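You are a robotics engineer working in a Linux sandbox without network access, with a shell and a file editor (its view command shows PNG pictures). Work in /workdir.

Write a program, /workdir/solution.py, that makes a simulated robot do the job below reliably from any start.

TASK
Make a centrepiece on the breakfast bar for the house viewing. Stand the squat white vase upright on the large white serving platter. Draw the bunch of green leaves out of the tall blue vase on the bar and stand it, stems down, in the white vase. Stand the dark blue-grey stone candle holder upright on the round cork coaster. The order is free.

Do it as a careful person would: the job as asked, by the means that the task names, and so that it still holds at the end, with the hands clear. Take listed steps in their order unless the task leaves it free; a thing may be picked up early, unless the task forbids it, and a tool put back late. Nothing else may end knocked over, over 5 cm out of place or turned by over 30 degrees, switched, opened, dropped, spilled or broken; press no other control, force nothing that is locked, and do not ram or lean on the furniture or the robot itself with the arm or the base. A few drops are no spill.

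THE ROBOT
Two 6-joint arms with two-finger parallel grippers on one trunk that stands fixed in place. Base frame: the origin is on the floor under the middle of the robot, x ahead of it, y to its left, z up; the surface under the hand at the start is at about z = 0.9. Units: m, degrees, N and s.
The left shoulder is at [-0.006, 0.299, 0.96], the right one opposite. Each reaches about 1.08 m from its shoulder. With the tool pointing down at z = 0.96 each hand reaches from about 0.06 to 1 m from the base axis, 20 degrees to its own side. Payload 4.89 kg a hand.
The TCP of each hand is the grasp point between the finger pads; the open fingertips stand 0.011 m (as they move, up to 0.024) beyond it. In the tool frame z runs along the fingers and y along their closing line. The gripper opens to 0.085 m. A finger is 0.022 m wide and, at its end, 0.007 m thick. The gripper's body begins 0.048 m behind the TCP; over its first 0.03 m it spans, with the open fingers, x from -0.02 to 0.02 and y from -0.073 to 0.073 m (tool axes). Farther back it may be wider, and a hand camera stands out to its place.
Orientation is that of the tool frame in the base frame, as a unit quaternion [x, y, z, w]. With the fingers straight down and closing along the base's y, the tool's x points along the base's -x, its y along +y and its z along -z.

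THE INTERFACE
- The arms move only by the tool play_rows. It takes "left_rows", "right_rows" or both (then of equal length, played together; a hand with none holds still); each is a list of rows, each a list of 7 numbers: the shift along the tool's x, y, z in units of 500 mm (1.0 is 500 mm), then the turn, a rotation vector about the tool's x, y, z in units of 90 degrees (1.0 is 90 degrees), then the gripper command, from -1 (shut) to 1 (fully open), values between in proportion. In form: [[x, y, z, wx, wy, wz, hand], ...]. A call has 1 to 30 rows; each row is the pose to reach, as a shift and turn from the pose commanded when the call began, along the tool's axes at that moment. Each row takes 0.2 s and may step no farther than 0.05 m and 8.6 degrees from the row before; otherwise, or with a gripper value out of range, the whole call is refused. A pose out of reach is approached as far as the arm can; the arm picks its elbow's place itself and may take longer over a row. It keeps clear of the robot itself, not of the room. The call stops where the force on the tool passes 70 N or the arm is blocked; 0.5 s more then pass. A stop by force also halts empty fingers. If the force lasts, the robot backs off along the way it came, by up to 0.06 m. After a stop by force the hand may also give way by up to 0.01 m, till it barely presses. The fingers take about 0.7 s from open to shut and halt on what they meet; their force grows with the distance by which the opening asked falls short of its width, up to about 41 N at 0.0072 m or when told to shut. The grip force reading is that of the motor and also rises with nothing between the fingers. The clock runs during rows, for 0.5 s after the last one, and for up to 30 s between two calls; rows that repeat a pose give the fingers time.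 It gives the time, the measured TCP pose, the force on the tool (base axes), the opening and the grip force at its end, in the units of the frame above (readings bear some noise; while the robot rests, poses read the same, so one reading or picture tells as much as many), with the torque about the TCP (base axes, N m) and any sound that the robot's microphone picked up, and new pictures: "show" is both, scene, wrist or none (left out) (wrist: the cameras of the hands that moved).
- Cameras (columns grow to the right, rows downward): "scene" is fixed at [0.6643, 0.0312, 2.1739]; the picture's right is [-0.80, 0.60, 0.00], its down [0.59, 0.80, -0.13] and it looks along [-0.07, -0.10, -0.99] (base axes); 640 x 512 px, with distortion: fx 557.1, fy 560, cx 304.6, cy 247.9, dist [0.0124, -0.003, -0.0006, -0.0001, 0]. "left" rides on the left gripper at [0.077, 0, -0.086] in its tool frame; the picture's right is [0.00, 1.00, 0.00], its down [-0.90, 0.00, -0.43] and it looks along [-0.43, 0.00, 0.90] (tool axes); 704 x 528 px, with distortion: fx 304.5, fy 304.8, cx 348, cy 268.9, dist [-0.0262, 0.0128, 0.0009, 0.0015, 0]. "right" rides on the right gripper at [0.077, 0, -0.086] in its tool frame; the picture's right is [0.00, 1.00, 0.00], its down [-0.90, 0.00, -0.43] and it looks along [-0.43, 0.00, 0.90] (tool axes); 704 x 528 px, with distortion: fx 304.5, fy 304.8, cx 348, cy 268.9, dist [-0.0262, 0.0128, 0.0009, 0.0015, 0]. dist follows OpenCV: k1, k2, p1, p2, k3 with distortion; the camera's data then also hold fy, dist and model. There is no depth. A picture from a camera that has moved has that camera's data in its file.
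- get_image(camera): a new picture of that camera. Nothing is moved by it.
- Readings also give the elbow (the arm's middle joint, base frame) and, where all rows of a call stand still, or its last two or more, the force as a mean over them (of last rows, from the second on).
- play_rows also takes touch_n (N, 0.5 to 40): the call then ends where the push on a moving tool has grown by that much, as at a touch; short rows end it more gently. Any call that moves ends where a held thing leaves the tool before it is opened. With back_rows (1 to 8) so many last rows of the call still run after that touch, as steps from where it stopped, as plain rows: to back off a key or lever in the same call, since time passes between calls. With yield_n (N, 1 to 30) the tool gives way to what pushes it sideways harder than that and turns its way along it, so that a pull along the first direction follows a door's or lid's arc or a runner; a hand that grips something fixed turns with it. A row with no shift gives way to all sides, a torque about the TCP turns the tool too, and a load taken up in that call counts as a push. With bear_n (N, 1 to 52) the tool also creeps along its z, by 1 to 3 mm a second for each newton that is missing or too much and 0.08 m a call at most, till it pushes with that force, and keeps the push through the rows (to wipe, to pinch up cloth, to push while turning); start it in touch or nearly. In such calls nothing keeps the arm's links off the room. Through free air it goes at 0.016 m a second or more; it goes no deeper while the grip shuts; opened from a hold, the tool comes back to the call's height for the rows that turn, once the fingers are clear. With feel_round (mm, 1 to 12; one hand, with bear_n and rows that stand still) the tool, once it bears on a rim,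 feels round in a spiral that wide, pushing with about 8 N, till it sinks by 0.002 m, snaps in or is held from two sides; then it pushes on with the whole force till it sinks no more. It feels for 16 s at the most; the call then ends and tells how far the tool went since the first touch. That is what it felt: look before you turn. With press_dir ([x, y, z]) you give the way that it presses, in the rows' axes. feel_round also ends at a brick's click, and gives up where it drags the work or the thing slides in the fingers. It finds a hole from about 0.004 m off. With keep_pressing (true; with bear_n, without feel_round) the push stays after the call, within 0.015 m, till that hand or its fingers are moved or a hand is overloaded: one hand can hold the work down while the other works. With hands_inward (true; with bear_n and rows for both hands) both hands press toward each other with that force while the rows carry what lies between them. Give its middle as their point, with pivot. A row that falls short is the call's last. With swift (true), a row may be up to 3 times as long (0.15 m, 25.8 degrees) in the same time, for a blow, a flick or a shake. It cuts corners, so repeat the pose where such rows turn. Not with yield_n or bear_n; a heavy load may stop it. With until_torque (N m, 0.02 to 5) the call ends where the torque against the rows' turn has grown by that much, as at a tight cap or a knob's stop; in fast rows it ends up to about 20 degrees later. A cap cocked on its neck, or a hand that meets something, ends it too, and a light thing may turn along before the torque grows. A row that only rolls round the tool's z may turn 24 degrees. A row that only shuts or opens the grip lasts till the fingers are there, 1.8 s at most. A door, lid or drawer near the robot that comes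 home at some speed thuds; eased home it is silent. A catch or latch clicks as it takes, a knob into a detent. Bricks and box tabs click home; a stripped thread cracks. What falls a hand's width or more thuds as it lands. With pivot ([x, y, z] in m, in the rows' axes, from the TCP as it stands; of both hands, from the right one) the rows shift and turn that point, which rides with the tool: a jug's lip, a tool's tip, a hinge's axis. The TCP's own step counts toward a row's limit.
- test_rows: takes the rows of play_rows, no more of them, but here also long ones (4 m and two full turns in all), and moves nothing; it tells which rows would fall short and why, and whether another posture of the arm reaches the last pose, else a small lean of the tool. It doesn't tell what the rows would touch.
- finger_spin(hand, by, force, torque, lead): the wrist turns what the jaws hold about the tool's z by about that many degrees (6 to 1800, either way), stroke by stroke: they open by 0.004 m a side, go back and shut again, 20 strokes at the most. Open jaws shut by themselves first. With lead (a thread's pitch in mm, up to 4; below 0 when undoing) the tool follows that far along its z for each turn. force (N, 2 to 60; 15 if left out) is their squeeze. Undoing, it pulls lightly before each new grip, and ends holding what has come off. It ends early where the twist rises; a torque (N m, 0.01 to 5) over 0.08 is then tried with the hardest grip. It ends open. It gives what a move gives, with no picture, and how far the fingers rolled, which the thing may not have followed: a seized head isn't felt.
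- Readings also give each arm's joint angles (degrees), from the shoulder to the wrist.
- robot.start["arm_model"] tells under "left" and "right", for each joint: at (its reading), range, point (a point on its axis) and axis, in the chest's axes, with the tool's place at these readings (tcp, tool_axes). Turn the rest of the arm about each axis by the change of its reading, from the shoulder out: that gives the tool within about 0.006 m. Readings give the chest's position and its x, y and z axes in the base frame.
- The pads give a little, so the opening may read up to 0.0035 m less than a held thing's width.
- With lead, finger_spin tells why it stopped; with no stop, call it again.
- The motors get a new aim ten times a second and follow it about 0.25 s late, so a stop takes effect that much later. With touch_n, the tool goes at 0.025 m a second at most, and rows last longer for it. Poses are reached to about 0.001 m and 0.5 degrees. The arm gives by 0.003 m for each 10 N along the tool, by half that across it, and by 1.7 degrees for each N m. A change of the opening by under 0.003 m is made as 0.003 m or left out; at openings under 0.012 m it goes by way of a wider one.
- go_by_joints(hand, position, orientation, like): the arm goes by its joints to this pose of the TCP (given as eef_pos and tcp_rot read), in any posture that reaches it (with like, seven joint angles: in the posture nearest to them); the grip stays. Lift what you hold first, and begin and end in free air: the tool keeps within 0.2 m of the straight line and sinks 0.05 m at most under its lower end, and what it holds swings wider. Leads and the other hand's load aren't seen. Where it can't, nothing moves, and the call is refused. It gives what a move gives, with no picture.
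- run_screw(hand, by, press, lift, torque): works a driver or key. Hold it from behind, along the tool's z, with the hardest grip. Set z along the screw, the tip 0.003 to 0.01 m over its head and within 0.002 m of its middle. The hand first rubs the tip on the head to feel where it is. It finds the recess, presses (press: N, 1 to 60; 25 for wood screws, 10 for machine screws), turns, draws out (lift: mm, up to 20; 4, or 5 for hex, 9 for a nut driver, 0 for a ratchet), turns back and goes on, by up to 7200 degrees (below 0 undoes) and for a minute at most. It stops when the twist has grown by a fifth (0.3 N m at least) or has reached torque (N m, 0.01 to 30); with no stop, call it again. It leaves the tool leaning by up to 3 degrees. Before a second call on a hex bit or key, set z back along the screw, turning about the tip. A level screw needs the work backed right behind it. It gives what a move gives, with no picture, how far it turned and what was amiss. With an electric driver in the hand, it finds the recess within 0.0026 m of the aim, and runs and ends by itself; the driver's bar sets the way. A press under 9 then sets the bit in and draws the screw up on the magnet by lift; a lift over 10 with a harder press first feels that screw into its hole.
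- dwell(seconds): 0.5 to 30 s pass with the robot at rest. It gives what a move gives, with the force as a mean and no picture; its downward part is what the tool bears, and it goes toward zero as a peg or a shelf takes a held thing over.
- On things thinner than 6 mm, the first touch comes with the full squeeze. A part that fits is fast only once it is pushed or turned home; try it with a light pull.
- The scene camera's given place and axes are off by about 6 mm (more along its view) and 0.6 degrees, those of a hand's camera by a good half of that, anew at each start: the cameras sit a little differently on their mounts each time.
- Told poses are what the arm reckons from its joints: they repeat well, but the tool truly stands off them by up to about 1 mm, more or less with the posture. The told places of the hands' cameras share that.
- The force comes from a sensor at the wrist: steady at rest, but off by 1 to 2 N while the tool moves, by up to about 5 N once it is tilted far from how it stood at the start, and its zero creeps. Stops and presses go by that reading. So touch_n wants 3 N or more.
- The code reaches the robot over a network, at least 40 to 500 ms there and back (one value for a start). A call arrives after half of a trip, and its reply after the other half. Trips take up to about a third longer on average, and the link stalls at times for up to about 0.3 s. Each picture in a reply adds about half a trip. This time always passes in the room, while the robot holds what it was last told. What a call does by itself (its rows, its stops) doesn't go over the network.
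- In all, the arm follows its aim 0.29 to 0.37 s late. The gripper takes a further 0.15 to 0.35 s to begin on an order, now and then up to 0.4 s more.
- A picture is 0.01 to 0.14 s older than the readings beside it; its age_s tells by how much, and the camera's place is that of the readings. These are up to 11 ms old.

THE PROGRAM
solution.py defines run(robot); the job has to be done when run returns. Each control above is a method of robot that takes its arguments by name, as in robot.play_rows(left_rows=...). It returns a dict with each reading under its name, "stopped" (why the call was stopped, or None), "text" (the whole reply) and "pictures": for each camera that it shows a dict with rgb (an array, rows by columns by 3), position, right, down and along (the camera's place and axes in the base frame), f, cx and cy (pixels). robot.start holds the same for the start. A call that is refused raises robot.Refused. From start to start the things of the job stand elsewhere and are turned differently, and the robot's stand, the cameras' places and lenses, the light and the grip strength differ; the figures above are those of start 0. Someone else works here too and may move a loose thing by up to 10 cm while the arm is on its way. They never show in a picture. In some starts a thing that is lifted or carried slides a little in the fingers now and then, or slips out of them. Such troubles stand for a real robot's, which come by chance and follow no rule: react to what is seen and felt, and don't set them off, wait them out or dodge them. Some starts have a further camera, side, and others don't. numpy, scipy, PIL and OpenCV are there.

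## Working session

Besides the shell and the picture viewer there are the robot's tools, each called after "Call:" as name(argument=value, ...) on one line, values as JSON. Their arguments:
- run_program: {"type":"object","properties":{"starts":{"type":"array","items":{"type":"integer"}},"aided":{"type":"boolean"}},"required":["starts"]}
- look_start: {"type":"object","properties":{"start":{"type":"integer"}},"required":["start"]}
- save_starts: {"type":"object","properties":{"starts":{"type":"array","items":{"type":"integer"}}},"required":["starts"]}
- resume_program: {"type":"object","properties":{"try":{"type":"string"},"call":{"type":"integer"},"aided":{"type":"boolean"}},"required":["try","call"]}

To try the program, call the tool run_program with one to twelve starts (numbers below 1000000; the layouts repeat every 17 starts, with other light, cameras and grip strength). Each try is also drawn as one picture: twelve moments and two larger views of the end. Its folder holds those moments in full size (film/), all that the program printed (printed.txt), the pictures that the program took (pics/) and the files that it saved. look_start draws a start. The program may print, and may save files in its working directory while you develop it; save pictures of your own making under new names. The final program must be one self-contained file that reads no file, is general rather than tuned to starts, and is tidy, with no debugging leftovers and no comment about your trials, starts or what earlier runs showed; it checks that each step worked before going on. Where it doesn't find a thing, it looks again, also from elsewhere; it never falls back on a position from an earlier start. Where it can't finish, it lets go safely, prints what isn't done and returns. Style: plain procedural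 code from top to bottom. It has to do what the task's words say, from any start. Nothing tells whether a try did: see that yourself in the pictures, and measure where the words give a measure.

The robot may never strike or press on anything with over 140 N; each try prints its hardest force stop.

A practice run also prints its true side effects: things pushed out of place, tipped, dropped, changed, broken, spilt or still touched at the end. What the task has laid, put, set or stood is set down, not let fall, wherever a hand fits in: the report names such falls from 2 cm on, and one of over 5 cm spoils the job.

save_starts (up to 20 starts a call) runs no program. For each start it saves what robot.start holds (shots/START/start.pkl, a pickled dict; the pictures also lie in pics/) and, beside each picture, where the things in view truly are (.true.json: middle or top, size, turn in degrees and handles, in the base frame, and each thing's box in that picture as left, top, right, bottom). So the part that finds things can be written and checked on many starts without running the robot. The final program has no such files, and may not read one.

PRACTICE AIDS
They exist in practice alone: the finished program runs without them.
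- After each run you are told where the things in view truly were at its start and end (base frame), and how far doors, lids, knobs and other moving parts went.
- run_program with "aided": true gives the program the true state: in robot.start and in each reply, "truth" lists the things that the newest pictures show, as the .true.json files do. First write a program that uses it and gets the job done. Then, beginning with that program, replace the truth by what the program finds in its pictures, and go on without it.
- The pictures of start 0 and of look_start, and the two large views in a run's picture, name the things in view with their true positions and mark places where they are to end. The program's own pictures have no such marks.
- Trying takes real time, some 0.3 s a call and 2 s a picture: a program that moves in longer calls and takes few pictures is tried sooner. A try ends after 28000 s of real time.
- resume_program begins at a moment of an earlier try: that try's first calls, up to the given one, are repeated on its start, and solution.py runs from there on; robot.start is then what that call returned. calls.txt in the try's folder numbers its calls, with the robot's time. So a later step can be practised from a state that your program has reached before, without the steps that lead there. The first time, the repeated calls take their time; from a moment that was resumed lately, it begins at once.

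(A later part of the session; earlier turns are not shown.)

View /workdir/dev/m1.png

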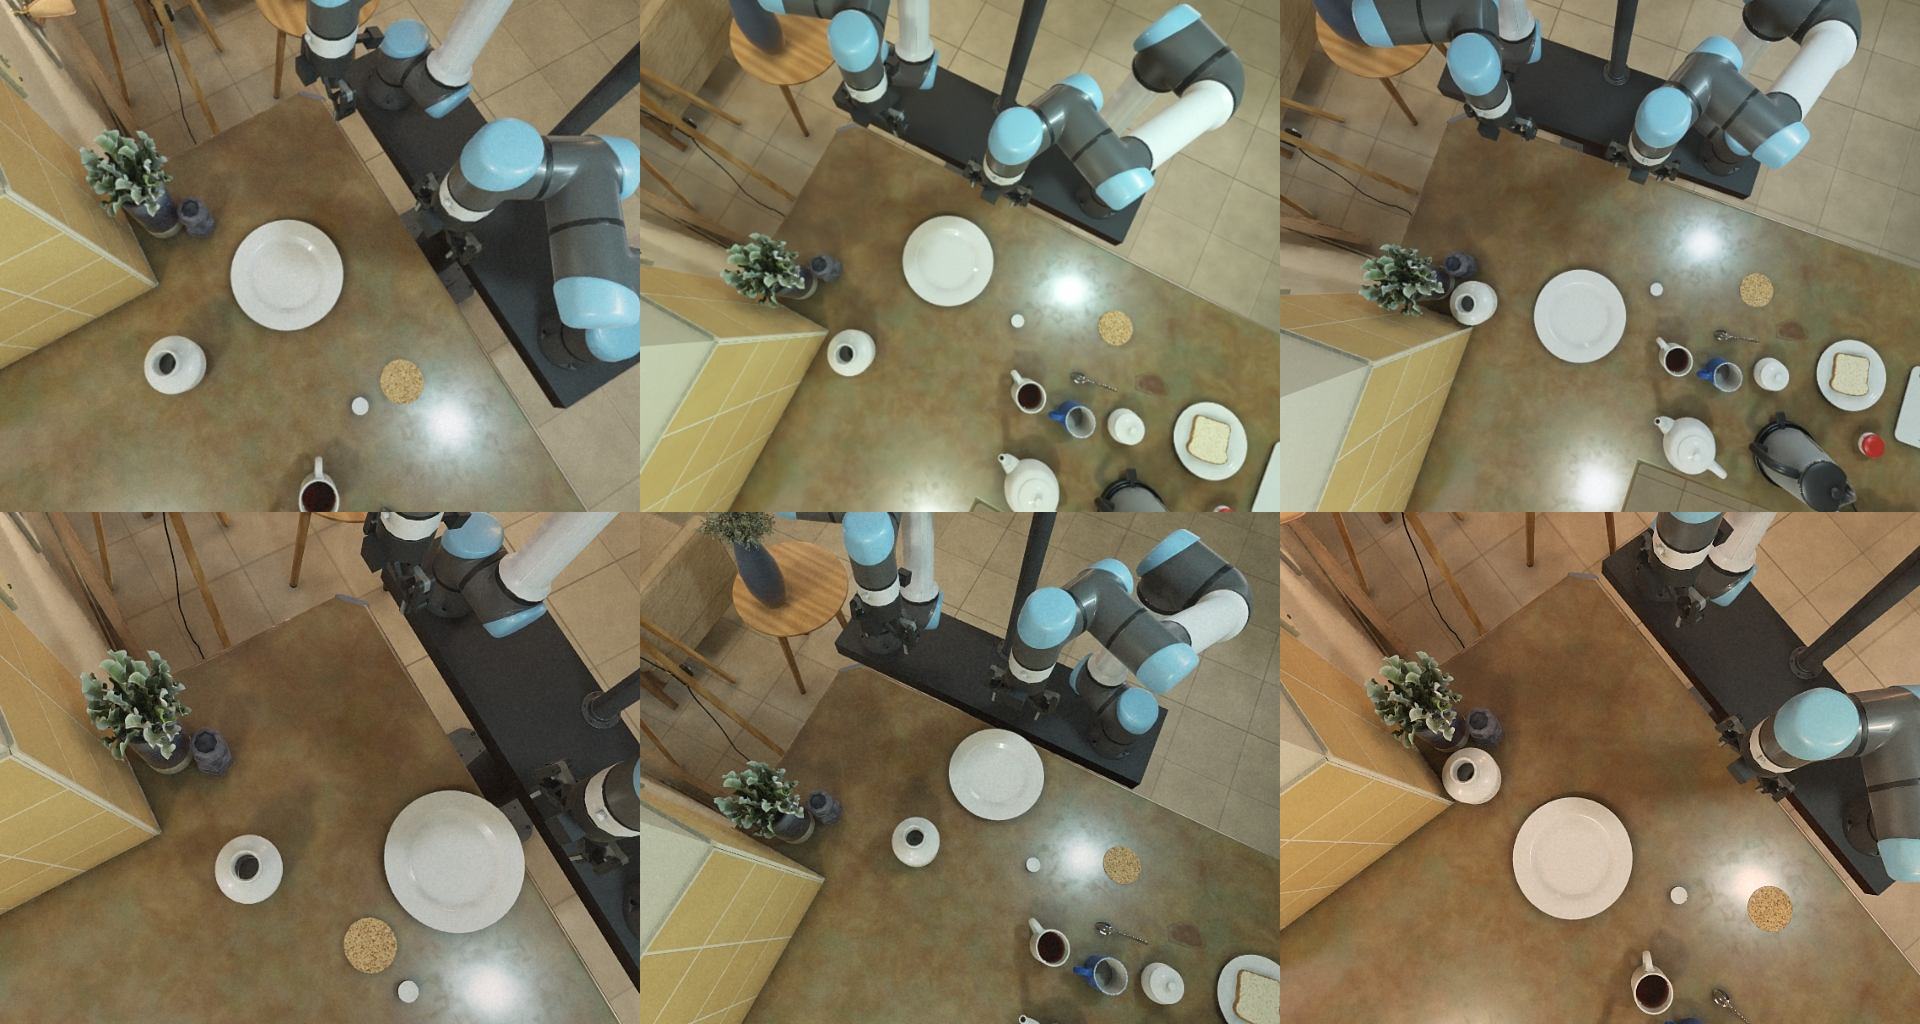

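View /workdir/dev/m2.png

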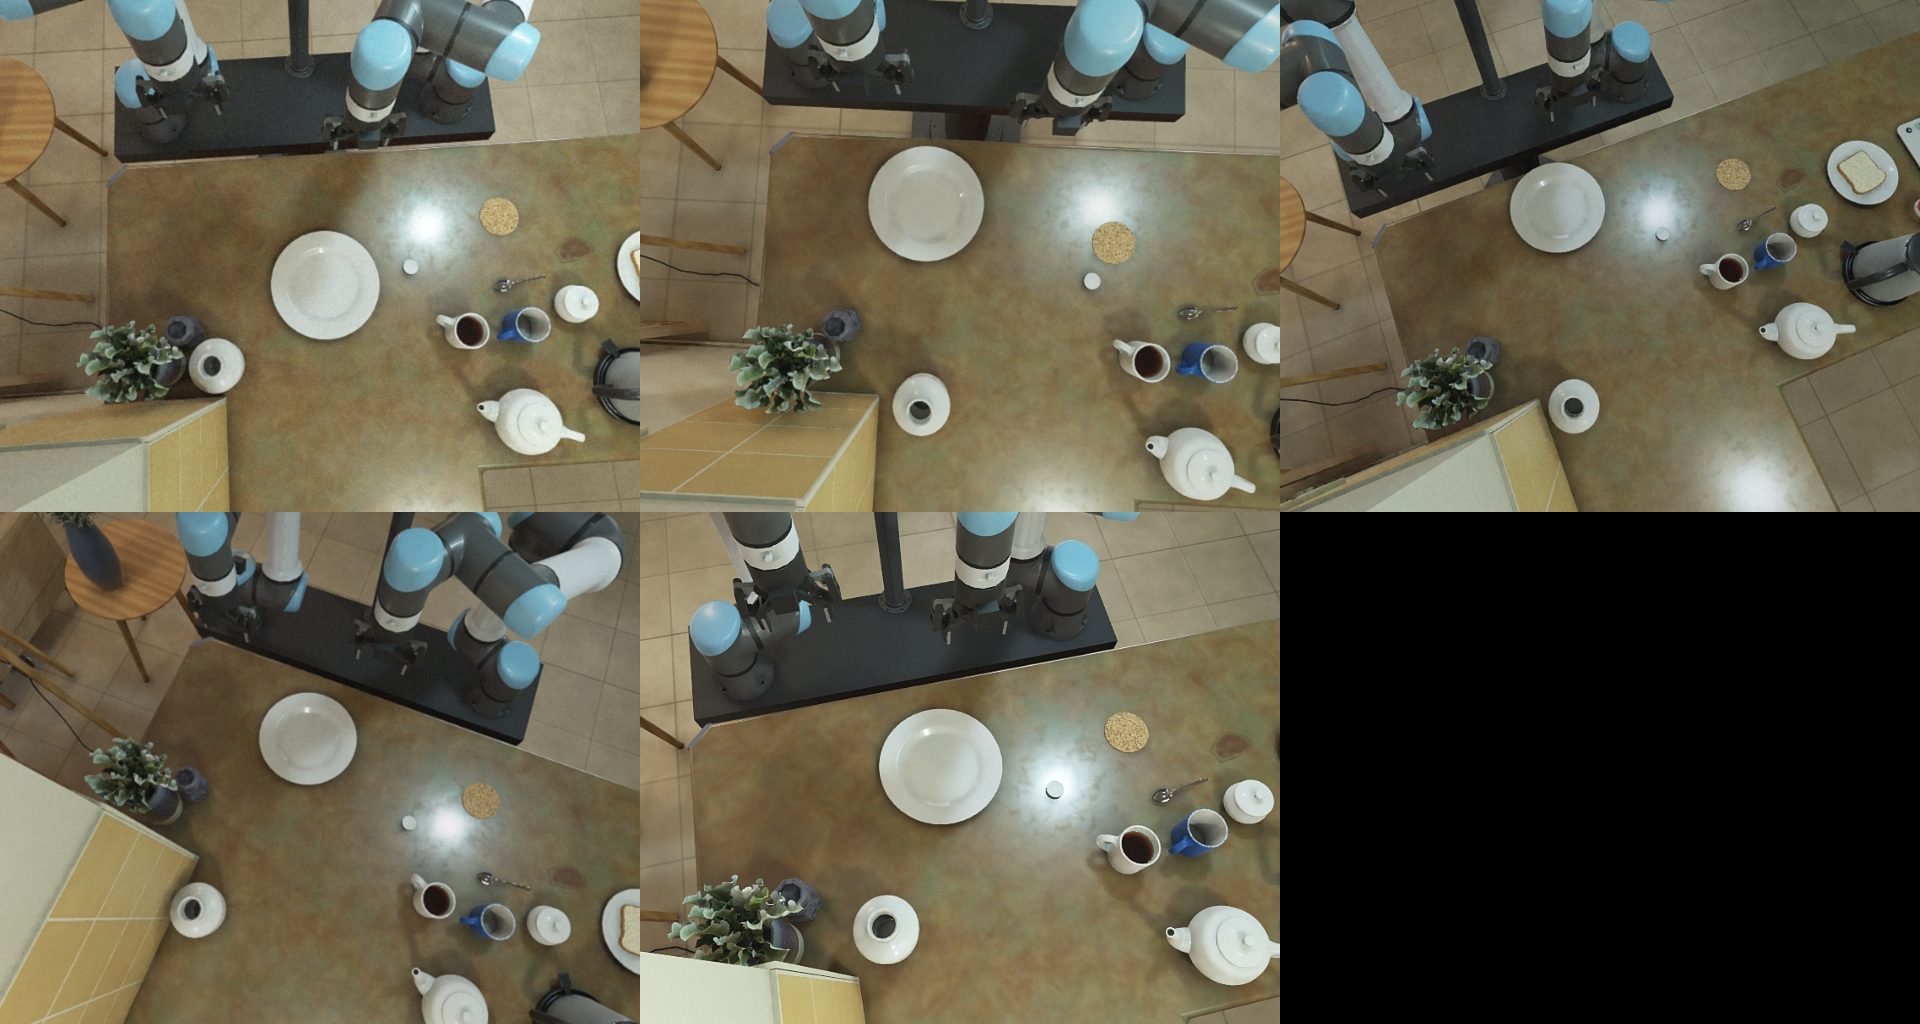

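```bash
cd /workdir && cat > dev/lib0.py <<'E'
import numpy as np, cv2, pickle, json
from scipy.spatial.transform import Rotation as Rot

def unit(v):
    v=np.asarray(v,float); return v/np.linalg.norm(v)
def tool_frame(yaw,pitch,cam_up=True,roll=0):
    """pitch: degrees below the horizontal"""
    a,p=np.radians([yaw,pitch])
    z=np.array([np.cos(a)*np.cos(p),np.sin(a)*np.cos(p),-np.sin(p)])
    x=np.array([np.cos(a)*np.sin(p),np.sin(a)*np.sin(p),np.cos(p)])
    if not cam_up: x=-x
    return np.column_stack([x,np.cross(z,x),z])@Rot.from_euler('z',roll,degrees=True).as_matrix()
def rodr(a,t):
    K=np.array([[0,-a[2],a[1]],[a[2],0,-a[0]],[-a[1],a[0],0]])
    return np.eye(3)+np.sin(t)*K+(1-np.cos(t))*K@K
J=[0,1,3,4,5,6]
def fk(m,q,chest=np.array([0,0,0.96])):
    R=np.eye(3);t=chest.copy();pts=[];axs=[]
    for k,j in enumerate(J):
        a=unit(m['axis'][j]);p=np.array(m['point'][j])
        pts.append(R@p+t);axs.append(R@a)
        Rj=rodr(a,np.radians(q[k]-m['at'][j]))
        t=t+R@(p-Rj@p);R=R@Rj
    return R@np.array(m['tcp'])+t,R@np.array(m['tool_axes']).T,np.array(pts),np.array(axs)
def ik(m,p,Rg,q):
    q=np.array(q,float)
    for i in range(60):
        pc,Rc,pts,axs=fk(m,q)
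        e=np.r_[p-pc,0.3*Rot.from_matrix(Rg@Rc.T).as_rotvec()]
        if np.linalg.norm(e)<2e-4: 
            rg=np.array(m['range'])[J]
            return q if (q>rg[:,0]).all() and (q<rg[:,1]).all() else None
        Jm=np.vstack([np.cross(axs,pc-pts).T,0.3*axs.T])
        d=np.degrees(Jm.T@np.linalg.solve(Jm@Jm.T+1e-4*np.eye(6),e))
        q+=d*min(1,20/np.abs(d).max())
    return None
def project(c,P):
    P=np.asarray(P,float)-c['position']
    x=P@c['right'];y=P@c['down'];z=P@c['along']
    x=x/z;y=y/z;k1,k2,p1,p2,k3=c['dist'];r=x*x+y*y;g=1+r*(k1+r*(k2+r*k3))
    return np.stack([c['cx']+c['f']*(x*g+2*p1*x*y+p2*(r+2*x*x)),c['cy']+c['fy']*(y*g+p1*(r+2*y*y)+2*p2*x*y)],-1)
def rays(c,uv):
    uv=np.asarray(uv,float).reshape(-1,1,2)
    K=np.array([[c['f'],0,c['cx']],[0,c['fy'],c['cy']],[0,0,1]])
    n=cv2.undistortPoints(uv,K,np.array(c['dist'],float)).reshape(-1,2)
    return n[:,:1]*c['right']+n[:,1:]*c['down']+c['along']
def on_plane(c,uv,z):
    d=rays(c,uv);return c['position']+d*((z-c['position'][2])/d[:,2])[:,None]

class S: pass
def init(robot):
    S.robot=robot;S.last=robot.start;S.grip={'left':1.0,'right':1.0};S.model=robot.start.get('arm_model')
def pose(h):
    return np.array(S.last[h+'_eef_pos']),Rot.from_quat(S.last[h+'_tcp_rot']).as_matrix()
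def joints(h): return np.array(S.last[h+'_joint angles'])[J]
def brief(h):
    r=S.last
    print(round(r['time_s'],1),h,r[h+'_eef_pos'],'F',r[h+'_ft_force'],'T',r[h+'_torque'],'w',r[h+'_width'],r[h+'_grip_force'],'q',r[h+'_joint angles'],'stop',r['stopped'],[l for l in r['text'].split('\n') if not l.startswith(('left','right','time','chest'))])
def move(h,p=None,R=None,grip=None,step=0.04,turn=7,show=None,hold=0,**kw):
    p0,R0=pose(h)
    p=p0 if p is None else np.array(p,float);R=R0 if R is None else R
    if grip is not None:S.grip[h]=grip
    rv=Rot.from_matrix(R0.T@R).as_rotvec()
    n=int(max(1,np.ceil(np.linalg.norm(p-p0)/step),np.ceil(np.degrees(np.linalg.norm(rv))/turn)))
    way=[(p0+(p-p0)*i/n,R0@Rot.from_rotvec(rv*i/n).as_matrix()) for i in range(1,n+1)]+[(p,R)]*hold
    while way:
        part,way=way[:30],way[30:]
        rows=[[*(R0.T@(a-p0)/0.5),*(Rot.from_matrix(R0.T@b).as_rotvec()/(np.pi/2)),S.grip[h]] for a,b in part]
        k=dict(kw)
        if show and not way:k['show']=show
        S.last=S.robot.play_rows(**{h+'_rows':[[float(v) for v in r] for r in rows]},**k)
        brief(h)
        if S.last['stopped']:break
        p0,R0=part[-1]
    return S.last
def goj(h,p,R,seed):
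    q=ik(S.model[h],np.array(p),R,seed);print('goj',q)
    S.last=S.robot.go_by_joints(hand=h,position=[float(v) for v in p],orientation=[float(v) for v in Rot.from_matrix(R).as_quat()],like=[float(v) for v in np.insert(q,2,0)])
    brief(h)
def truth(name,r=None):
    for t in (r or S.last).get('truth',[]):
        if t['name']==name and 'centre' in t: return t
def aim(cam,target,yaw=None):
    """tool pose that puts the camera at cam, looking at target, camera on top"""
    d=unit(np.array(target)-cam)
    yaw=np.degrees(np.arctan2(d[1],d[0]));pitch=np.degrees(np.arcsin(-d[2]))
    R=tool_frame(yaw,pitch-25.6+8)
    return np.array(cam)-R@np.array([0.077,0,-0.086]),R
E
cat > dev/t1.py <<'E'
import sys;sys.path.insert(0,'dev')
from lib0 import *
d=pickle.load(open('shots/0/start.pkl','rb'))
m=d['arm_model']
for h in m:
    print(fk(m[h],np.array(m[h]['at'])[J])[:2])
    p,R,pts,axs=fk(m[h],[0,0,0,0,90,0]);print(p.round(4),R.round(3),pts.round(4),axs.round(3),sep='\n')
for pit in [0,15,30,45,60]:
  for p in [(0.4,-0.3,1.2),(0.5,-0.3,1.15),(0.75,-0.37,1.15),(0.75,-0.37,1.38),(0.4,0.1,1.15),(0.4,0.1,1.35),(0.7,0.15,1.35)]:
    yaw=np.degrees(np.arctan2(p[1]+0.42,p[0]-0.06))
    q=ik(m['right'],np.array(p),tool_frame(yaw,pit),[0,0,110,20,-90,0])
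    print(pit,p,None if q is None else q.round(0))
# wall corner
for s,uv in [(0,(179,274)),(12,(227,398)),(13,(238,396)),(5,(169,238))]:
    c=pickle.load(open(f'shots/{s}/start.pkl','rb'))['pictures']['scene'];print(s,on_plane(c,uv,0.9))
E
python3 dev/t1.py
```

```text
(array([0.3761, 0.0925, 1.289 ]), array([[-1.    ,  0.0046,  0.0019],
       [ 0.0046,  1.    , -0.0021],
       [-0.0019, -0.0021, -1.    ]]))
[0.1599 0.286  1.535 ]
[[-1. -0.  0.]
 [-0.  1. -0.]
 [-0. -0. -1.]]
[[0.06   0.42   0.96  ]
 [0.06   0.282  0.96  ]
 [0.0599 0.413  1.385 ]
 [0.0599 0.413  1.7771]
 [0.0599 0.286  1.7771]
 [0.1599 0.286  1.677 ]]
[[ 0.  0. -1.]
 [-0.  1.  0.]
 [-0.  1.  0.]
 [ 0. -1. -0.]
 [ 1.  0.  0.]
 [-0.  0.  1.]]
(array([ 0.3412, -0.1848,  1.3089]), array([[-1.    , -0.0018,  0.0021],
       [-0.0018,  1.    ,  0.    ],
       [-0.0021,  0.    , -1.    ]]))
[ 0.16   -0.2861  1.535 ]
[[-1.  0.  0.]
 [ 0.  1.  0.]
 [-0.  0. -1.]]
[[ 0.06   -0.42    0.96  ]
 [ 0.06   -0.282   0.96  ]
 [ 0.06   -0.413   1.385 ]
 [ 0.0599 -0.413   1.7769]
 [ 0.0599 -0.286   1.7769]
 [ 0.16   -0.2861  1.677 ]]
[[ 0.  0.  1.]
 [ 0.  1.  0.]
 [ 0.  1. -0.]
 [-0. -1. -0.]
 [-1.  0. -0.]
 [ 0.  0. -1.]]
0 (0.4, -0.3, 1.2) None
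0 (0.5, -0.3, 1.15) [-24. -31. 132.  11. -51.  -0.]
0 (0.75, -0.37, 1.15) [-13.   8. 101.  19. -73.  -0.]
0 (0.75, -0.37, 1.38) [-13.   7.  69. -14. -73.  -0.]
0 (0.4, 0.1, 1.15) [ 36.  -2. 112.  20. -69.  -0.]
0 (0.4, 0.1, 1.35) [ 36.  -4.  85. -10. -69.  -0.]
0 (0.7, 0.15, 1.35) [ 29.  33.  37. -20. -77.  -0.]
15 (0.4, -0.3, 1.2) None
15 (0.5, -0.3, 1.15) [-22. -25. 121. -13. -54. -11.]
15 (0.75, -0.37, 1.15) [-13.  11.  89.  -6. -74.  -5.]
15 (0.75, -0.37, 1.38) [-13.  15.  49. -41. -74.  -5.]
15 (0.4, 0.1, 1.15) [ 37.   1. 100.  -5. -70.  -5.]
15 (0.4, 0.1, 1.35) [ 37.   3.  69. -34. -70.  -5.]
15 (0.7, 0.15, 1.35) None
30 (0.4, -0.3, 1.2) [-43. -34. 114. -62. -40. -44.]
30 (0.5, -0.3, 1.15) [-18. -18. 109. -33. -62. -18.]
30 (0.75, -0.37, 1.15) [-12.  17.  75. -30. -76.  -8.]
30 (0.75, -0.37, 1.38) None
30 (0.4, 0.1, 1.15) [ 38.   7.  87. -28. -74. -10.]
30 (0.4, 0.1, 1.35) [ 38.  13.  50. -59. -74. -10.]
30 (0.7, 0.15, 1.35) None
45 (0.4, -0.3, 1.2) None
45 (0.5, -0.3, 1.15) [-13.  -9.  98. -50. -71. -21.]
45 (0.75, -0.37, 1.15) [-11.  26.  57. -53. -80. -11.]
45 (0.75, -0.37, 1.38) None
45 (0.4, 0.1, 1.15) [ 39.  15.  72. -49. -78. -12.]
45 (0.4, 0.1, 1.35) None
45 (0.7, 0.15, 1.35) None
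60 (0.4, -0.3, 1.2) None
60 (0.5, -0.3, 1.15) [ -8.   1.  86. -65. -78. -21.]
60 (0.75, -0.37, 1.15) None
60 (0.75, -0.37, 1.38) None
60 (0.4, 0.1, 1.15) None
60 (0.4, 0.1, 1.35) None
60 (0.7, 0.15, 1.35) None
0 [[ 0.83511738 -0.22114564  0.9       ]]
12 [[ 0.83020175 -0.22687789  0.9       ]]
13 [[ 0.89166841 -0.18283035  0.9       ]]
5 [[ 0.84766474 -0.13463712  0.9       ]]
```

```bash
cd /workdir && cat > dev/e1.py <<'E'
def run(robot):
    init(robot)
    move('left',(0.35,0.55,1.3),tool_frame(0,90,False))
    goj('right',(0.5,-0.36,1.2),tool_frame(15,0),[0,0,110,20,-90,0])
    robot.get_image(camera='right')
    move('right',(0.55,-0.33,1.08),tool_frame(16,0),show='both')
    move('right',(0.60,-0.31,1.10),tool_frame(16,-10),show='wrist')
    move('right',(0.60,-0.31,1.20),tool_frame(16,-10),show='wrist')
    move('right',(0.56,-0.15,1.08),tool_frame(-20,0),show='wrist')
    move('right',(0.60,-0.05,1.06),tool_frame(27,0),show='wrist')
    move('right',(0.66,-0.02,1.2),tool_frame(27,30),show='wrist')
    move('right',(0.56,-0.2,1.2),tool_frame(27,10))
    move('right',(0.62,-0.45,1.12),tool_frame(45,0),show='both')
E
cat dev/lib0.py dev/e1.py > solution.py
```

```text
(no output)
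```

Call:
run_program(starts=[4], aided=true)

```text
start 4: the program ran to its end; ended at 21 s after 11 calls; force stops 0; side effects: none; picture: runs/002_start4/film.png
truly, at the start (base frame, m): stone candle holder middle [0.684, -0.222, 0.962], turned -68.0 degrees; coaster middle [0.456, 0.4, 0.903], turned 122.0 degrees; squat vase middle [0.738, 0.022, 0.988], turned 67.0 degrees; serving platter middle [0.458, 0.005, 0.912], turned 82.0 degrees; leaf bunch middle [0.75, -0.27, 1.092], turned -90.0 degrees
truly, at the end (base frame, m): stone candle holder middle [0.684, -0.222, 0.962], turned -68.0 degrees; coaster middle [0.456, 0.4, 0.903], turned 122.0 degrees; squat vase middle [0.738, 0.022, 0.988], turned 67.0 degrees; serving platter middle [0.458, 0.005, 0.912], turned 82.0 degrees; leaf bunch middle [0.75, -0.27, 1.092], turned -90.0 degrees; tall vase middle [0.758, -0.281, 1.013], turned -90.0 degrees
2.9 left [0.3492, 0.5499, 1.3008] F [0.1, -0.4, -0.1] T [0.04, 0.01, 0.0] w 0.0852 0.0 q [-49.4, -21.6, 0.0, 83.0, 61.3, 89.8, -49.4] stop None []
goj [-4.12734456e+01 -3.35764104e+01  1.25638916e+02  2.05517997e+00
 -3.37303378e+01 -6.11172880e-03]
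6.2 right [0.4999, -0.3597, 1.1999] F [-0.7, -1.7, 3.6] T [-0.1, 0.52, 0.12] w 0.0852 0.0 q [-41.4, -33.6, 0.0, 125.8, 2.5, -33.4, 0.2] stop None []
8.0 right [0.5493, -0.3303, 1.0804] F [-0.8, -2.2, 3.2] T [-0.08, 0.46, 0.18] w 0.0852 0.1 q [-25.9, -17.2, 0.0, 135.4, 28.2, -48.5, 0.4] stop None []
9.2 right [0.6005, -0.3093, 1.0996] F [-0.9, -2.3, 3.5] T [-0.18, 0.49, 0.16] w 0.0852 0.1 q [-17.2, -7.6, 0.0, 132.7, 47.1, -57.0, 6.3] stop None []
10.7 right [0.5995, -0.3106, 1.2003] F [-0.7, -1.7, 3.1] T [-0.12, 0.45, 0.09] w 0.0852 0.2 q [-17.5, -15.3, 0.0, 122.1, 28.7, -56.8, 6.3] stop None []
12.7 right [0.561, -0.1495, 1.08] F [0.2, -2.6, 3.4] T [0.17, 0.5, 0.25] w 0.0852 0.0 q [34.9, 11.9, 0.0, 108.2, 30.3, -145.1, 0.0] stop None []
14.9 right [0.5997, -0.0496, 1.0594] F [-1.1, -1.8, 3.5] T [-0.2, 0.46, 0.08] w 0.0852 0.0 q [20.1, 9.4, 0.0, 114.7, 34.1, -83.4, 0.4] stop None []
16.7 right [0.6595, -0.019, 1.2011] F [-0.5, -1.2, 2.1] T [0.01, 0.2, 0.04] w 0.0852 0.2 q [21.5, 21.9, 0.0, 60.1, -38.3, -85.4, -3.0] stop None []
18.7 right [0.5612, -0.2002, 1.199] F [-0.4, -1.4, 3.3] T [-0.12, 0.42, 0.06] w 0.0852 0.1 q [-4.8, -12.3, 0.0, 107.7, -6.2, -58.4, -6.2] stop None []
20.8 right [0.6196, -0.45, 1.1203] F [-0.6, -0.9, 3.9] T [-0.34, 0.38, -0.05] w 0.0852 0.1 q [-45.2, 11.4, 0.0, 102.7, 9.4, 0.1, -14.7] stop None []
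```

```bash
cd /workdir && ls runs/002_start4 runs/002_start4/pics runs/002_start4/film; cat runs/002_start4/calls.txt | cut -c1-200; cat > dev/mont.py <<'E'
import sys,cv2,numpy as np
# mont.py out cols scale files...
out,cols,sc=sys.argv[1],int(sys.argv[2]),float(sys.argv[3])
ims=[]
for f in sys.argv[4:]:
    crop=None
    if '@' in f: f,c=f.split('@');crop=[int(v) for v in c.split(',')]
    im=cv2.imread(f)
    if crop: im=im[crop[1]:crop[3],crop[0]:crop[2]]
    im=cv2.resize(im,None,fx=sc,fy=sc,interpolation=cv2.INTER_CUBIC if sc>1 else cv2.INTER_AREA)
    cv2.putText(im,'/'.join(f.split('/')[-3::2])[-30:],(4,14),0,0.45,(0,255,255),1)
    ims.append(im)
H=max(i.shape[0] for i in ims);W=max(i.shape[1] for i in ims)
ims=[cv2.copyMakeBorder(i,0,H-i.shape[0],0,W-i.shape[1],0) for i in ims]
while len(ims)%cols: ims.append(np.zeros_like(ims[0]))
cv2.imwrite(out,np.vstack([np.hstack(ims[i:i+cols]) for i in range(0,len(ims),cols)]))
E
python3 dev/mont.py dev/m.png 3 0.9 $(ls runs/002_start4/pics/*right.png | tail -8 | head -6)
```

```text
runs/002_start4:
calls.txt
film
film.png
pics
printed.txt
solution.py

runs/002_start4/film:
00_0s.png
01_0s.png
02_6s.png
03_6s.png
04_8s.png
05_8s.png
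06_15s.png
07_15s.png
08_21s.png
09_21s.png
10_21s.png
11_21s.png

runs/002_start4/pics:
000_left.json
000_left.png
000_right.json
000_right.png
000_scene.json
000_scene.png
004_right.json
004_right.png
005_right.json
005_right.png
005_scene.json
005_scene.png
006_right.json
006_right.png
007_right.json
007_right.png
008_right.json
008_right.png
009_right.json
009_right.png
011_right.json
011_right.png
013_right.json
013_right.png
013_scene.json
013_scene.png
1 2.9 s play_rows
2 6.2 s go_by_joints
3 6.4 s get_image
4 8.0 s play_rows
5 9.2 s play_rows
6 10.7 s play_rows
7 12.7 s play_rows
8 14.9 s play_rows
9 16.7 s play_rows
10 18.7 s play_rows
11 20.8 s play_rows
```

View /workdir/dev/m.png

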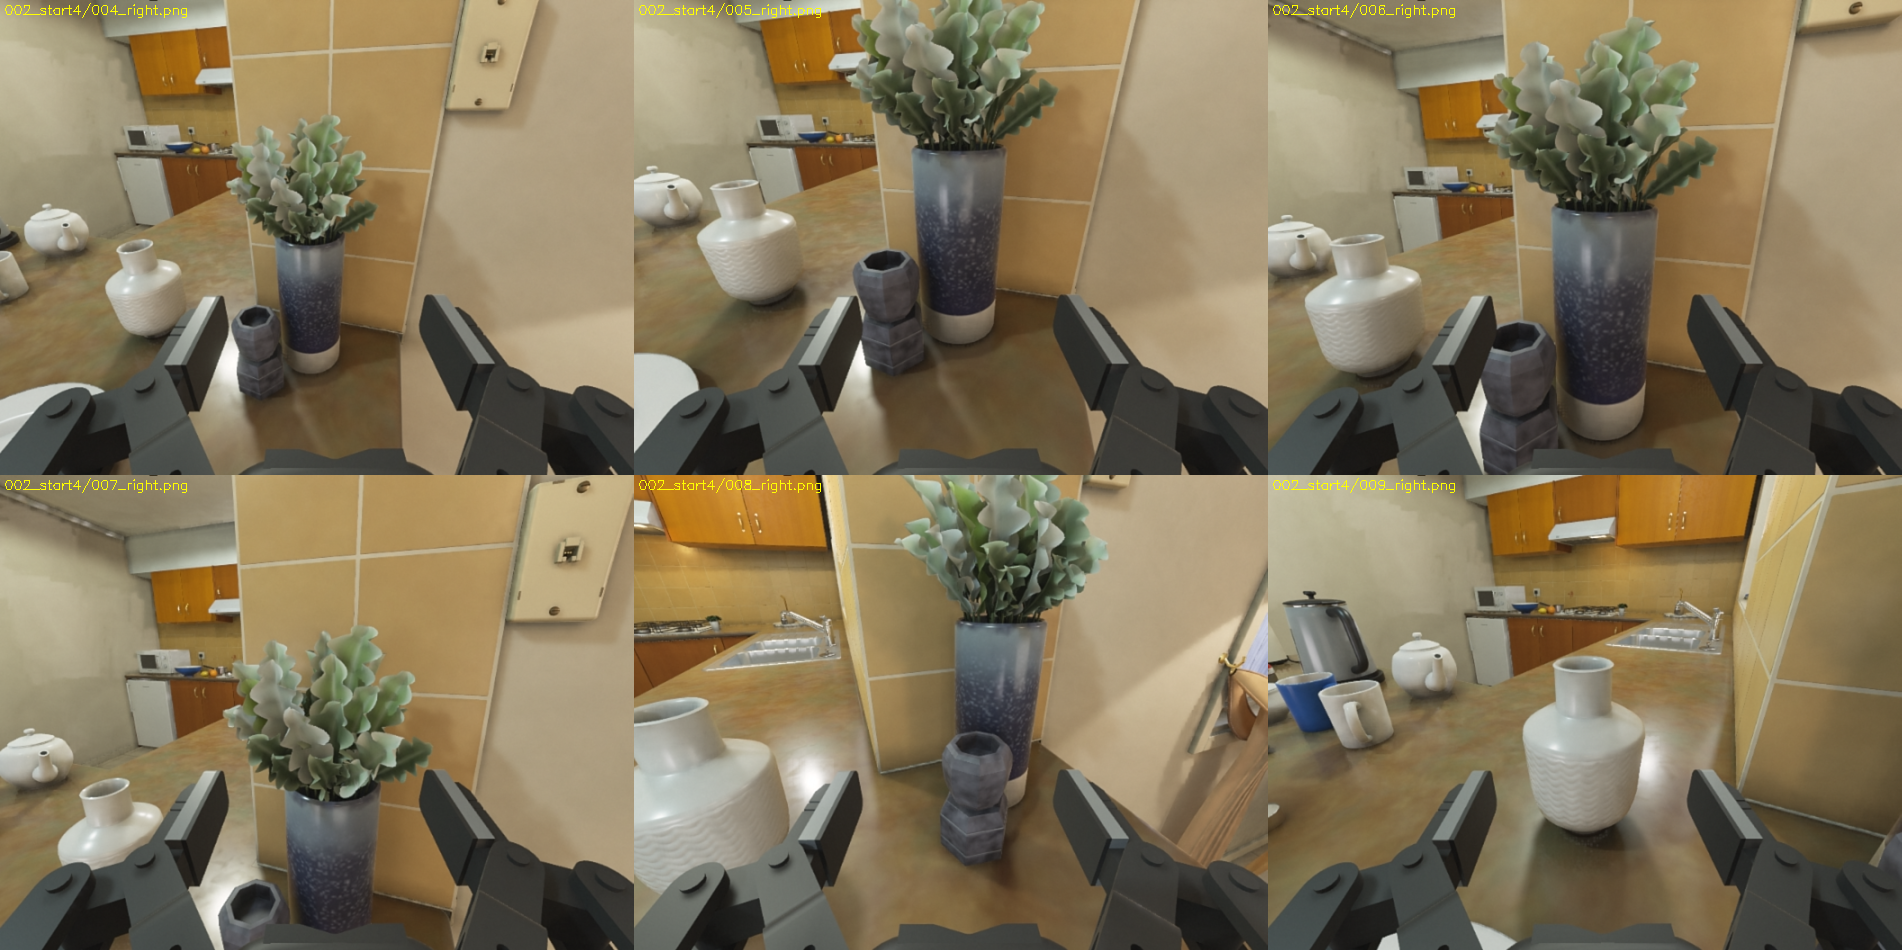

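```bash
cd /workdir && cat > dev/e1.py <<'E'
def run(robot):
    init(robot)
    move('left',(0.35,0.55,1.3),tool_frame(0,90,False))
    goj('right',(0.5,-0.36,1.2),tool_frame(15,0),[0,0,110,20,-90,0])
    R=tool_frame(15,5)
    c=np.array([0.758,-0.281,1.15])
    move('right',c-0.14*R[:,2],R,show='wrist')
    print(S.last['truth'])
    move('right',c-0.06*R[:,2],R,show='wrist',touch_n=4)
    move('right',c,R,show='wrist',touch_n=4)
    move('right',grip=-1,hold=4,show='wrist')
    print(S.last['truth'])
    p,_=pose('right')
    move('right',p+[0,0,0.05],R,step=0.015,show='wrist')
    print(S.last['truth'])
    move('right',p+[0,0,0.25],R,step=0.02,show='both')
    print(S.last['truth'])
    R2=tool_frame(30,0)
    move('right',(0.55,-0.1,1.38),R2,step=0.03,show='both')
    print(S.last['truth'])
    goj('left',(0.45,0.25,1.3),tool_frame(-60,0),[0,0,110,20,-90,0])
    move('left',(0.48,0.12,1.30),tool_frame(-70,-10),show='wrist')
    move('left',(0.50,0.06,1.20),tool_frame(-70,-10),show='wrist')
    move('left',(0.50,0.06,1.12),tool_frame(-70,-10),show='wrist')
    print(S.last['truth'])
    move('right',(0.55,-0.1,1.38),tool_frame(0,0),step=0.03,show='wrist')
    robot.get_image(camera='left')
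E
cat dev/lib0.py dev/e1.py > solution.py
```

```text
(no output)
```

Call:
run_program(starts=[4], aided=true)

```text
start 4: the program ran to its end; ended at 32 s after 15 calls; force stops 0; side effects: leaf bunch is still touched; picture: runs/003_start4/film.png
truly, at the start (base frame, m): stone candle holder middle [0.684, -0.222, 0.962], turned -68.0 degrees; coaster middle [0.456, 0.4, 0.903], turned 122.0 degrees; squat vase middle [0.738, 0.022, 0.988], turned 67.0 degrees; serving platter middle [0.458, 0.005, 0.912], turned 82.0 degrees; leaf bunch middle [0.75, -0.27, 1.092], turned -90.0 degrees
truly, at the end (base frame, m): stone candle holder middle [0.684, -0.222, 0.962], turned -68.0 degrees; coaster middle [0.456, 0.4, 0.903], turned 122.0 degrees; squat vase middle [0.738, 0.022, 0.988], turned 67.0 degrees; serving platter middle [0.458, 0.005, 0.912], turned 82.0 degrees; leaf bunch middle [0.59, -0.087, 1.311], turned -113.0 degrees; tealight middle [0.56, 0.34, 0.908], turned -90.0 degrees
, 2.7] T [-0.19, 0.47, 0.16] w 0.06 38.5 q [14.1, -5.8, 0.0, 81.4, -14.9, -76.3, 0.1] stop None []
[{'name': 'stone candle holder', 'centre': [0.684, -0.222, 0.962], 'size': [0.068, 0.077, 0.124], 'yaw': -68.0, 'tilt': 0, 'foot_top_z': [0.9, 1.024]}, {'name': 'coaster', 'centre': [0.456, 0.4, 0.903], 'size': [0.1, 0.1, 0.006], 'yaw': 122.0, 'tilt': 0, 'foot_top_z': [0.9, 0.906]}, {'name': 'squat vase', 'centre': [0.738, 0.022, 0.988], 'size': [0.117, 0.114, 0.176], 'yaw': 67.0, 'tilt': 0, 'foot_top_z': [0.9, 1.076]}, {'name': 'serving platter', 'centre': [0.458, 0.005, 0.912], 'size': [0.27, 0.27, 0.024], 'yaw': 82.0, 'tilt': 0, 'foot_top_z': [0.9, 0.924]}, {'name': 'leaf bunch', 'centre': [0.596, -0.066, 1.31], 'size': [0.205, 0.153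, 0.368], 'yaw': -86.0, 'tilt': 19, 'foot_top_z': [1.106, 1.514]}]
goj [-3.79056585e+01 -2.10853684e+01  1.04715890e+02 -6.38838595e+00
  7.90192902e+00 -1.71823308e-02]
26.3 left [0.4502, 0.2499, 1.2997] F [-1.2, 2.4, 0.3] T [0.04, 0.12, 0.11] w 0.0852 0.0 q [-37.9, -21.4, 0.0, 104.8, -5.3, 7.9, 1.2] stop None []
28.1 left [0.4612, 0.2021, 1.2998] F [-0.8, 1.8, 0.4] T [0.07, 0.14, 0.13] w 0.0852 0.0 q [-26.9, -3.2, 0.0, 104.9, -66.6, 3.8, -78.2] stop None []
29.0 left [0.4611, 0.2007, 1.2987] F [-0.8, 2.6, 0.9] T [0.17, 0.17, 0.08] w 0.0852 0.1 q [-26.6, -2.9, 0.0, 105.3, -67.6, 3.9, -79.9] stop None []
30.1 left [0.4611, 0.199, 1.2946] F [-1.0, 2.0, 0.8] T [0.13, 0.16, 0.14] w 0.0852 0.0 q [-26.2, -2.6, 0.0, 105.1, -65.4, 3.9, -77.8] stop None []
[{'name': 'stone candle holder', 'centre': [0.684, -0.222, 0.962], 'size': [0.068, 0.077, 0.124], 'yaw': -68.0, 'tilt': 0, 'foot_top_z': [0.9, 1.024]}, {'name': 'coaster', 'centre': [0.456, 0.4, 0.903], 'size': [0.1, 0.1, 0.006], 'yaw': 122.0, 'tilt': 0, 'foot_top_z': [0.9, 0.906]}, {'name': 'squat vase', 'centre': [0.738, 0.022, 0.988], 'size': [0.117, 0.114, 0.176], 'yaw': 67.0, 'tilt': 0, 'foot_top_z': [0.9, 1.076]}, {'name': 'serving platter', 'centre': [0.458, 0.005, 0.912], 'size': [0.27, 0.27, 0.024], 'yaw': 82.0, 'tilt': 0, 'foot_top_z': [0.9, 0.924]}, {'name': 'leaf bunch', 'centre': [0.595, -0.065, 1.309], 'size': [0.205, 0.153, 0.368], 'yaw': -86.0, 'tilt': 19, 'foot_top_z': [1.105, 1.514]}, {'name': 'tealight', 'centre': [0.56, 0.34, 0.908], 'size': [0.038, 0.038, 0.017], 'yaw': -90.0, 'tilt': 0, 'foot_top_z': [0.9, 0.917]}]
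31.7 right [0.5503, -0.0996, 1.3796] F [-0.2, -2.5, 2.3] T [-0.01, 0.52, 0.27] w 0.06 38.7 q [32.9, 0.1, 0.0, 76.1, -13.4, -122.8, 0.1] stop None []
```

```bash
cd /workdir && python3 - <<'E'
import re
for l in open('runs/003_start4/printed.txt').read().split('\n')[:18]:
    if l.startswith('[{'):
        print('     ',[(t['name'],t.get('centre'),t['size'],t['yaw'],t.get('tilt')) for t in eval(l) if t['name'] in('leaf bunch','tall vase')])
    else: print(l[:330])
E
ls runs/003_start4/pics/*.png | tr '\n' ' '; python3 dev/mont.py dev/m.png 3 0.8 $(ls runs/003_start4/pics/*right.png | tail -8 | head -6)  $(ls runs/003_start4/pics/*left.png | tail -2) $(ls runs/003_start4/pics/*scene.png | tail -1)
```

```text
2.9 left [0.3493, 0.5499, 1.3007] F [0.0, -0.6, -0.3] T [0.09, -0.01, 0.0] w 0.0852 0.0 q [-49.3, -21.6, 0.0, 83.0, 61.3, 89.8, -49.4] stop None []
goj [-4.12734456e+01 -3.35764104e+01  1.25638916e+02  2.05517997e+00
 -3.37303378e+01 -6.11172880e-03]
6.2 right [0.4997, -0.3593, 1.1999] F [-0.8, -1.8, 3.7] T [-0.11, 0.54, 0.14] w 0.0852 0.0 q [-41.4, -33.6, 0.0, 125.8, 2.4, -33.4, 0.2] stop None []
7.8 right [0.6236, -0.3183, 1.1619] F [-0.6, -2.1, 3.2] T [-0.07, 0.43, 0.19] w 0.0852 0.1 q [-16.9, -8.7, 0.0, 113.0, 8.2, -58.3, -3.3] stop None []
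      [('leaf bunch', [0.75, -0.27, 1.092], [0.205, 0.153, 0.368], -90.0, 1), ('tall vase', [0.758, -0.281, 1.013], [0.099, 0.099, 0.226], -90.0, 0)]
11.8 right [0.7005, -0.2964, 1.1556] F [-1.1, -2.7, 3.3] T [-0.05, 0.46, 0.25] w 0.0852 0.1 q [-10.4, 3.1, 0.0, 102.8, 10.2, -64.8, -2.5] stop None []
13.2 right [0.7071, -0.2949, 1.1544] F [-2.2, -2.4, 3.5] T [0.0, 0.45, 0.24] w 0.0852 0.6 q [-10.1, 4.0, 0.0, 102.2, 11.0, -65.0, -2.0] stop stopped in row 1 (right hand): the force on the tool changed by as much as was asked; the commanded pose now lies on the row's line, as far along as the tool got ["stopped in row 1 (right h
16.2 right [0.7021, -0.2945, 1.154] F [-15.7, -3.7, 3.2] T [-0.11, 0.31, 0.34] w 0.0607 43.7 q [-10.3, 3.5, 0.0, 102.8, 10.9, -64.3, -2.3] stop None []
      [('leaf bunch', [0.76, -0.269, 1.094], [0.205, 0.153, 0.368], -102.0, 4), ('tall vase', [0.759, -0.281, 1.014], [0.099, 0.099, 0.226], -89.0, 1)]
17.9 right [0.7016, -0.294, 1.2025] F [-16.5, -2.6, -4.0] T [-0.42, 0.22, 1.31] w 0.0605 41.4 q [-10.9, 2.2, 0.0, 96.5, 2.4, -62.6, -3.2] stop None []
      [('leaf bunch', [0.749, -0.269, 1.136], [0.205, 0.153, 0.368], -99.0, 10), ('tall vase', [0.758, -0.282, 1.013], [0.099, 0.099, 0.226], -89.0, 0)]
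20.9 right [0.698, -0.2964, 1.4079] F [-22.3, -5.7, 1.3] T [-0.09, 0.26, 1.32] w 0.06 38.8 q [-10.4, 4.3, 0.0, 64.5, -26.3, -64.8, -1.7] stop None []
      [('leaf bunch', [0.728, -0.275, 1.336], [0.205, 0.153, 0.368], -98.0, 22), ('tall vase', [0.758, -0.282, 1.013], [0.099, 0.099, 0.226], -89.0, 0)]
23.6 right [0.567, -0.0955, 1.3785] F [-0.4, -2.3, 2.7] T [-0.19, 0.47, 0.16] w 0.06 38.5 q [14.1, -5.8, 0.0, 81.4, -14.9, -76.3, 0.1] stop None []
      [('leaf bunch', [0.596, -0.066, 1.31], [0.205, 0.153, 0.368], -86.0, 19)]
goj [-3.79056585e+01 -2.10853684e+01  1.04715890e+02 -6.38838595e+00
  7.90192902e+00 -1.71823308e-02]
runs/003_start4/pics/000_left.png runs/003_start4/pics/000_right.png runs/003_start4/pics/000_scene.png runs/003_start4/pics/004_right.png runs/003_start4/pics/005_right.png runs/003_start4/pics/007_right.png runs/003_start4/pics/008_right.png runs/003_start4/pics/009_right.png runs/003_start4/pics/011_right.png runs/003_start4/pics/011_scene.png runs/003_start4/pics/012_right.png runs/003_start4/pics/012_scene.png runs/003_start4/pics/014_left.png runs/003_start4/pics/015_left.png runs/003_start4/pics/017_left.png runs/003_start4/pics/018_right.png runs/003_start4/pics/019_left.png 
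```

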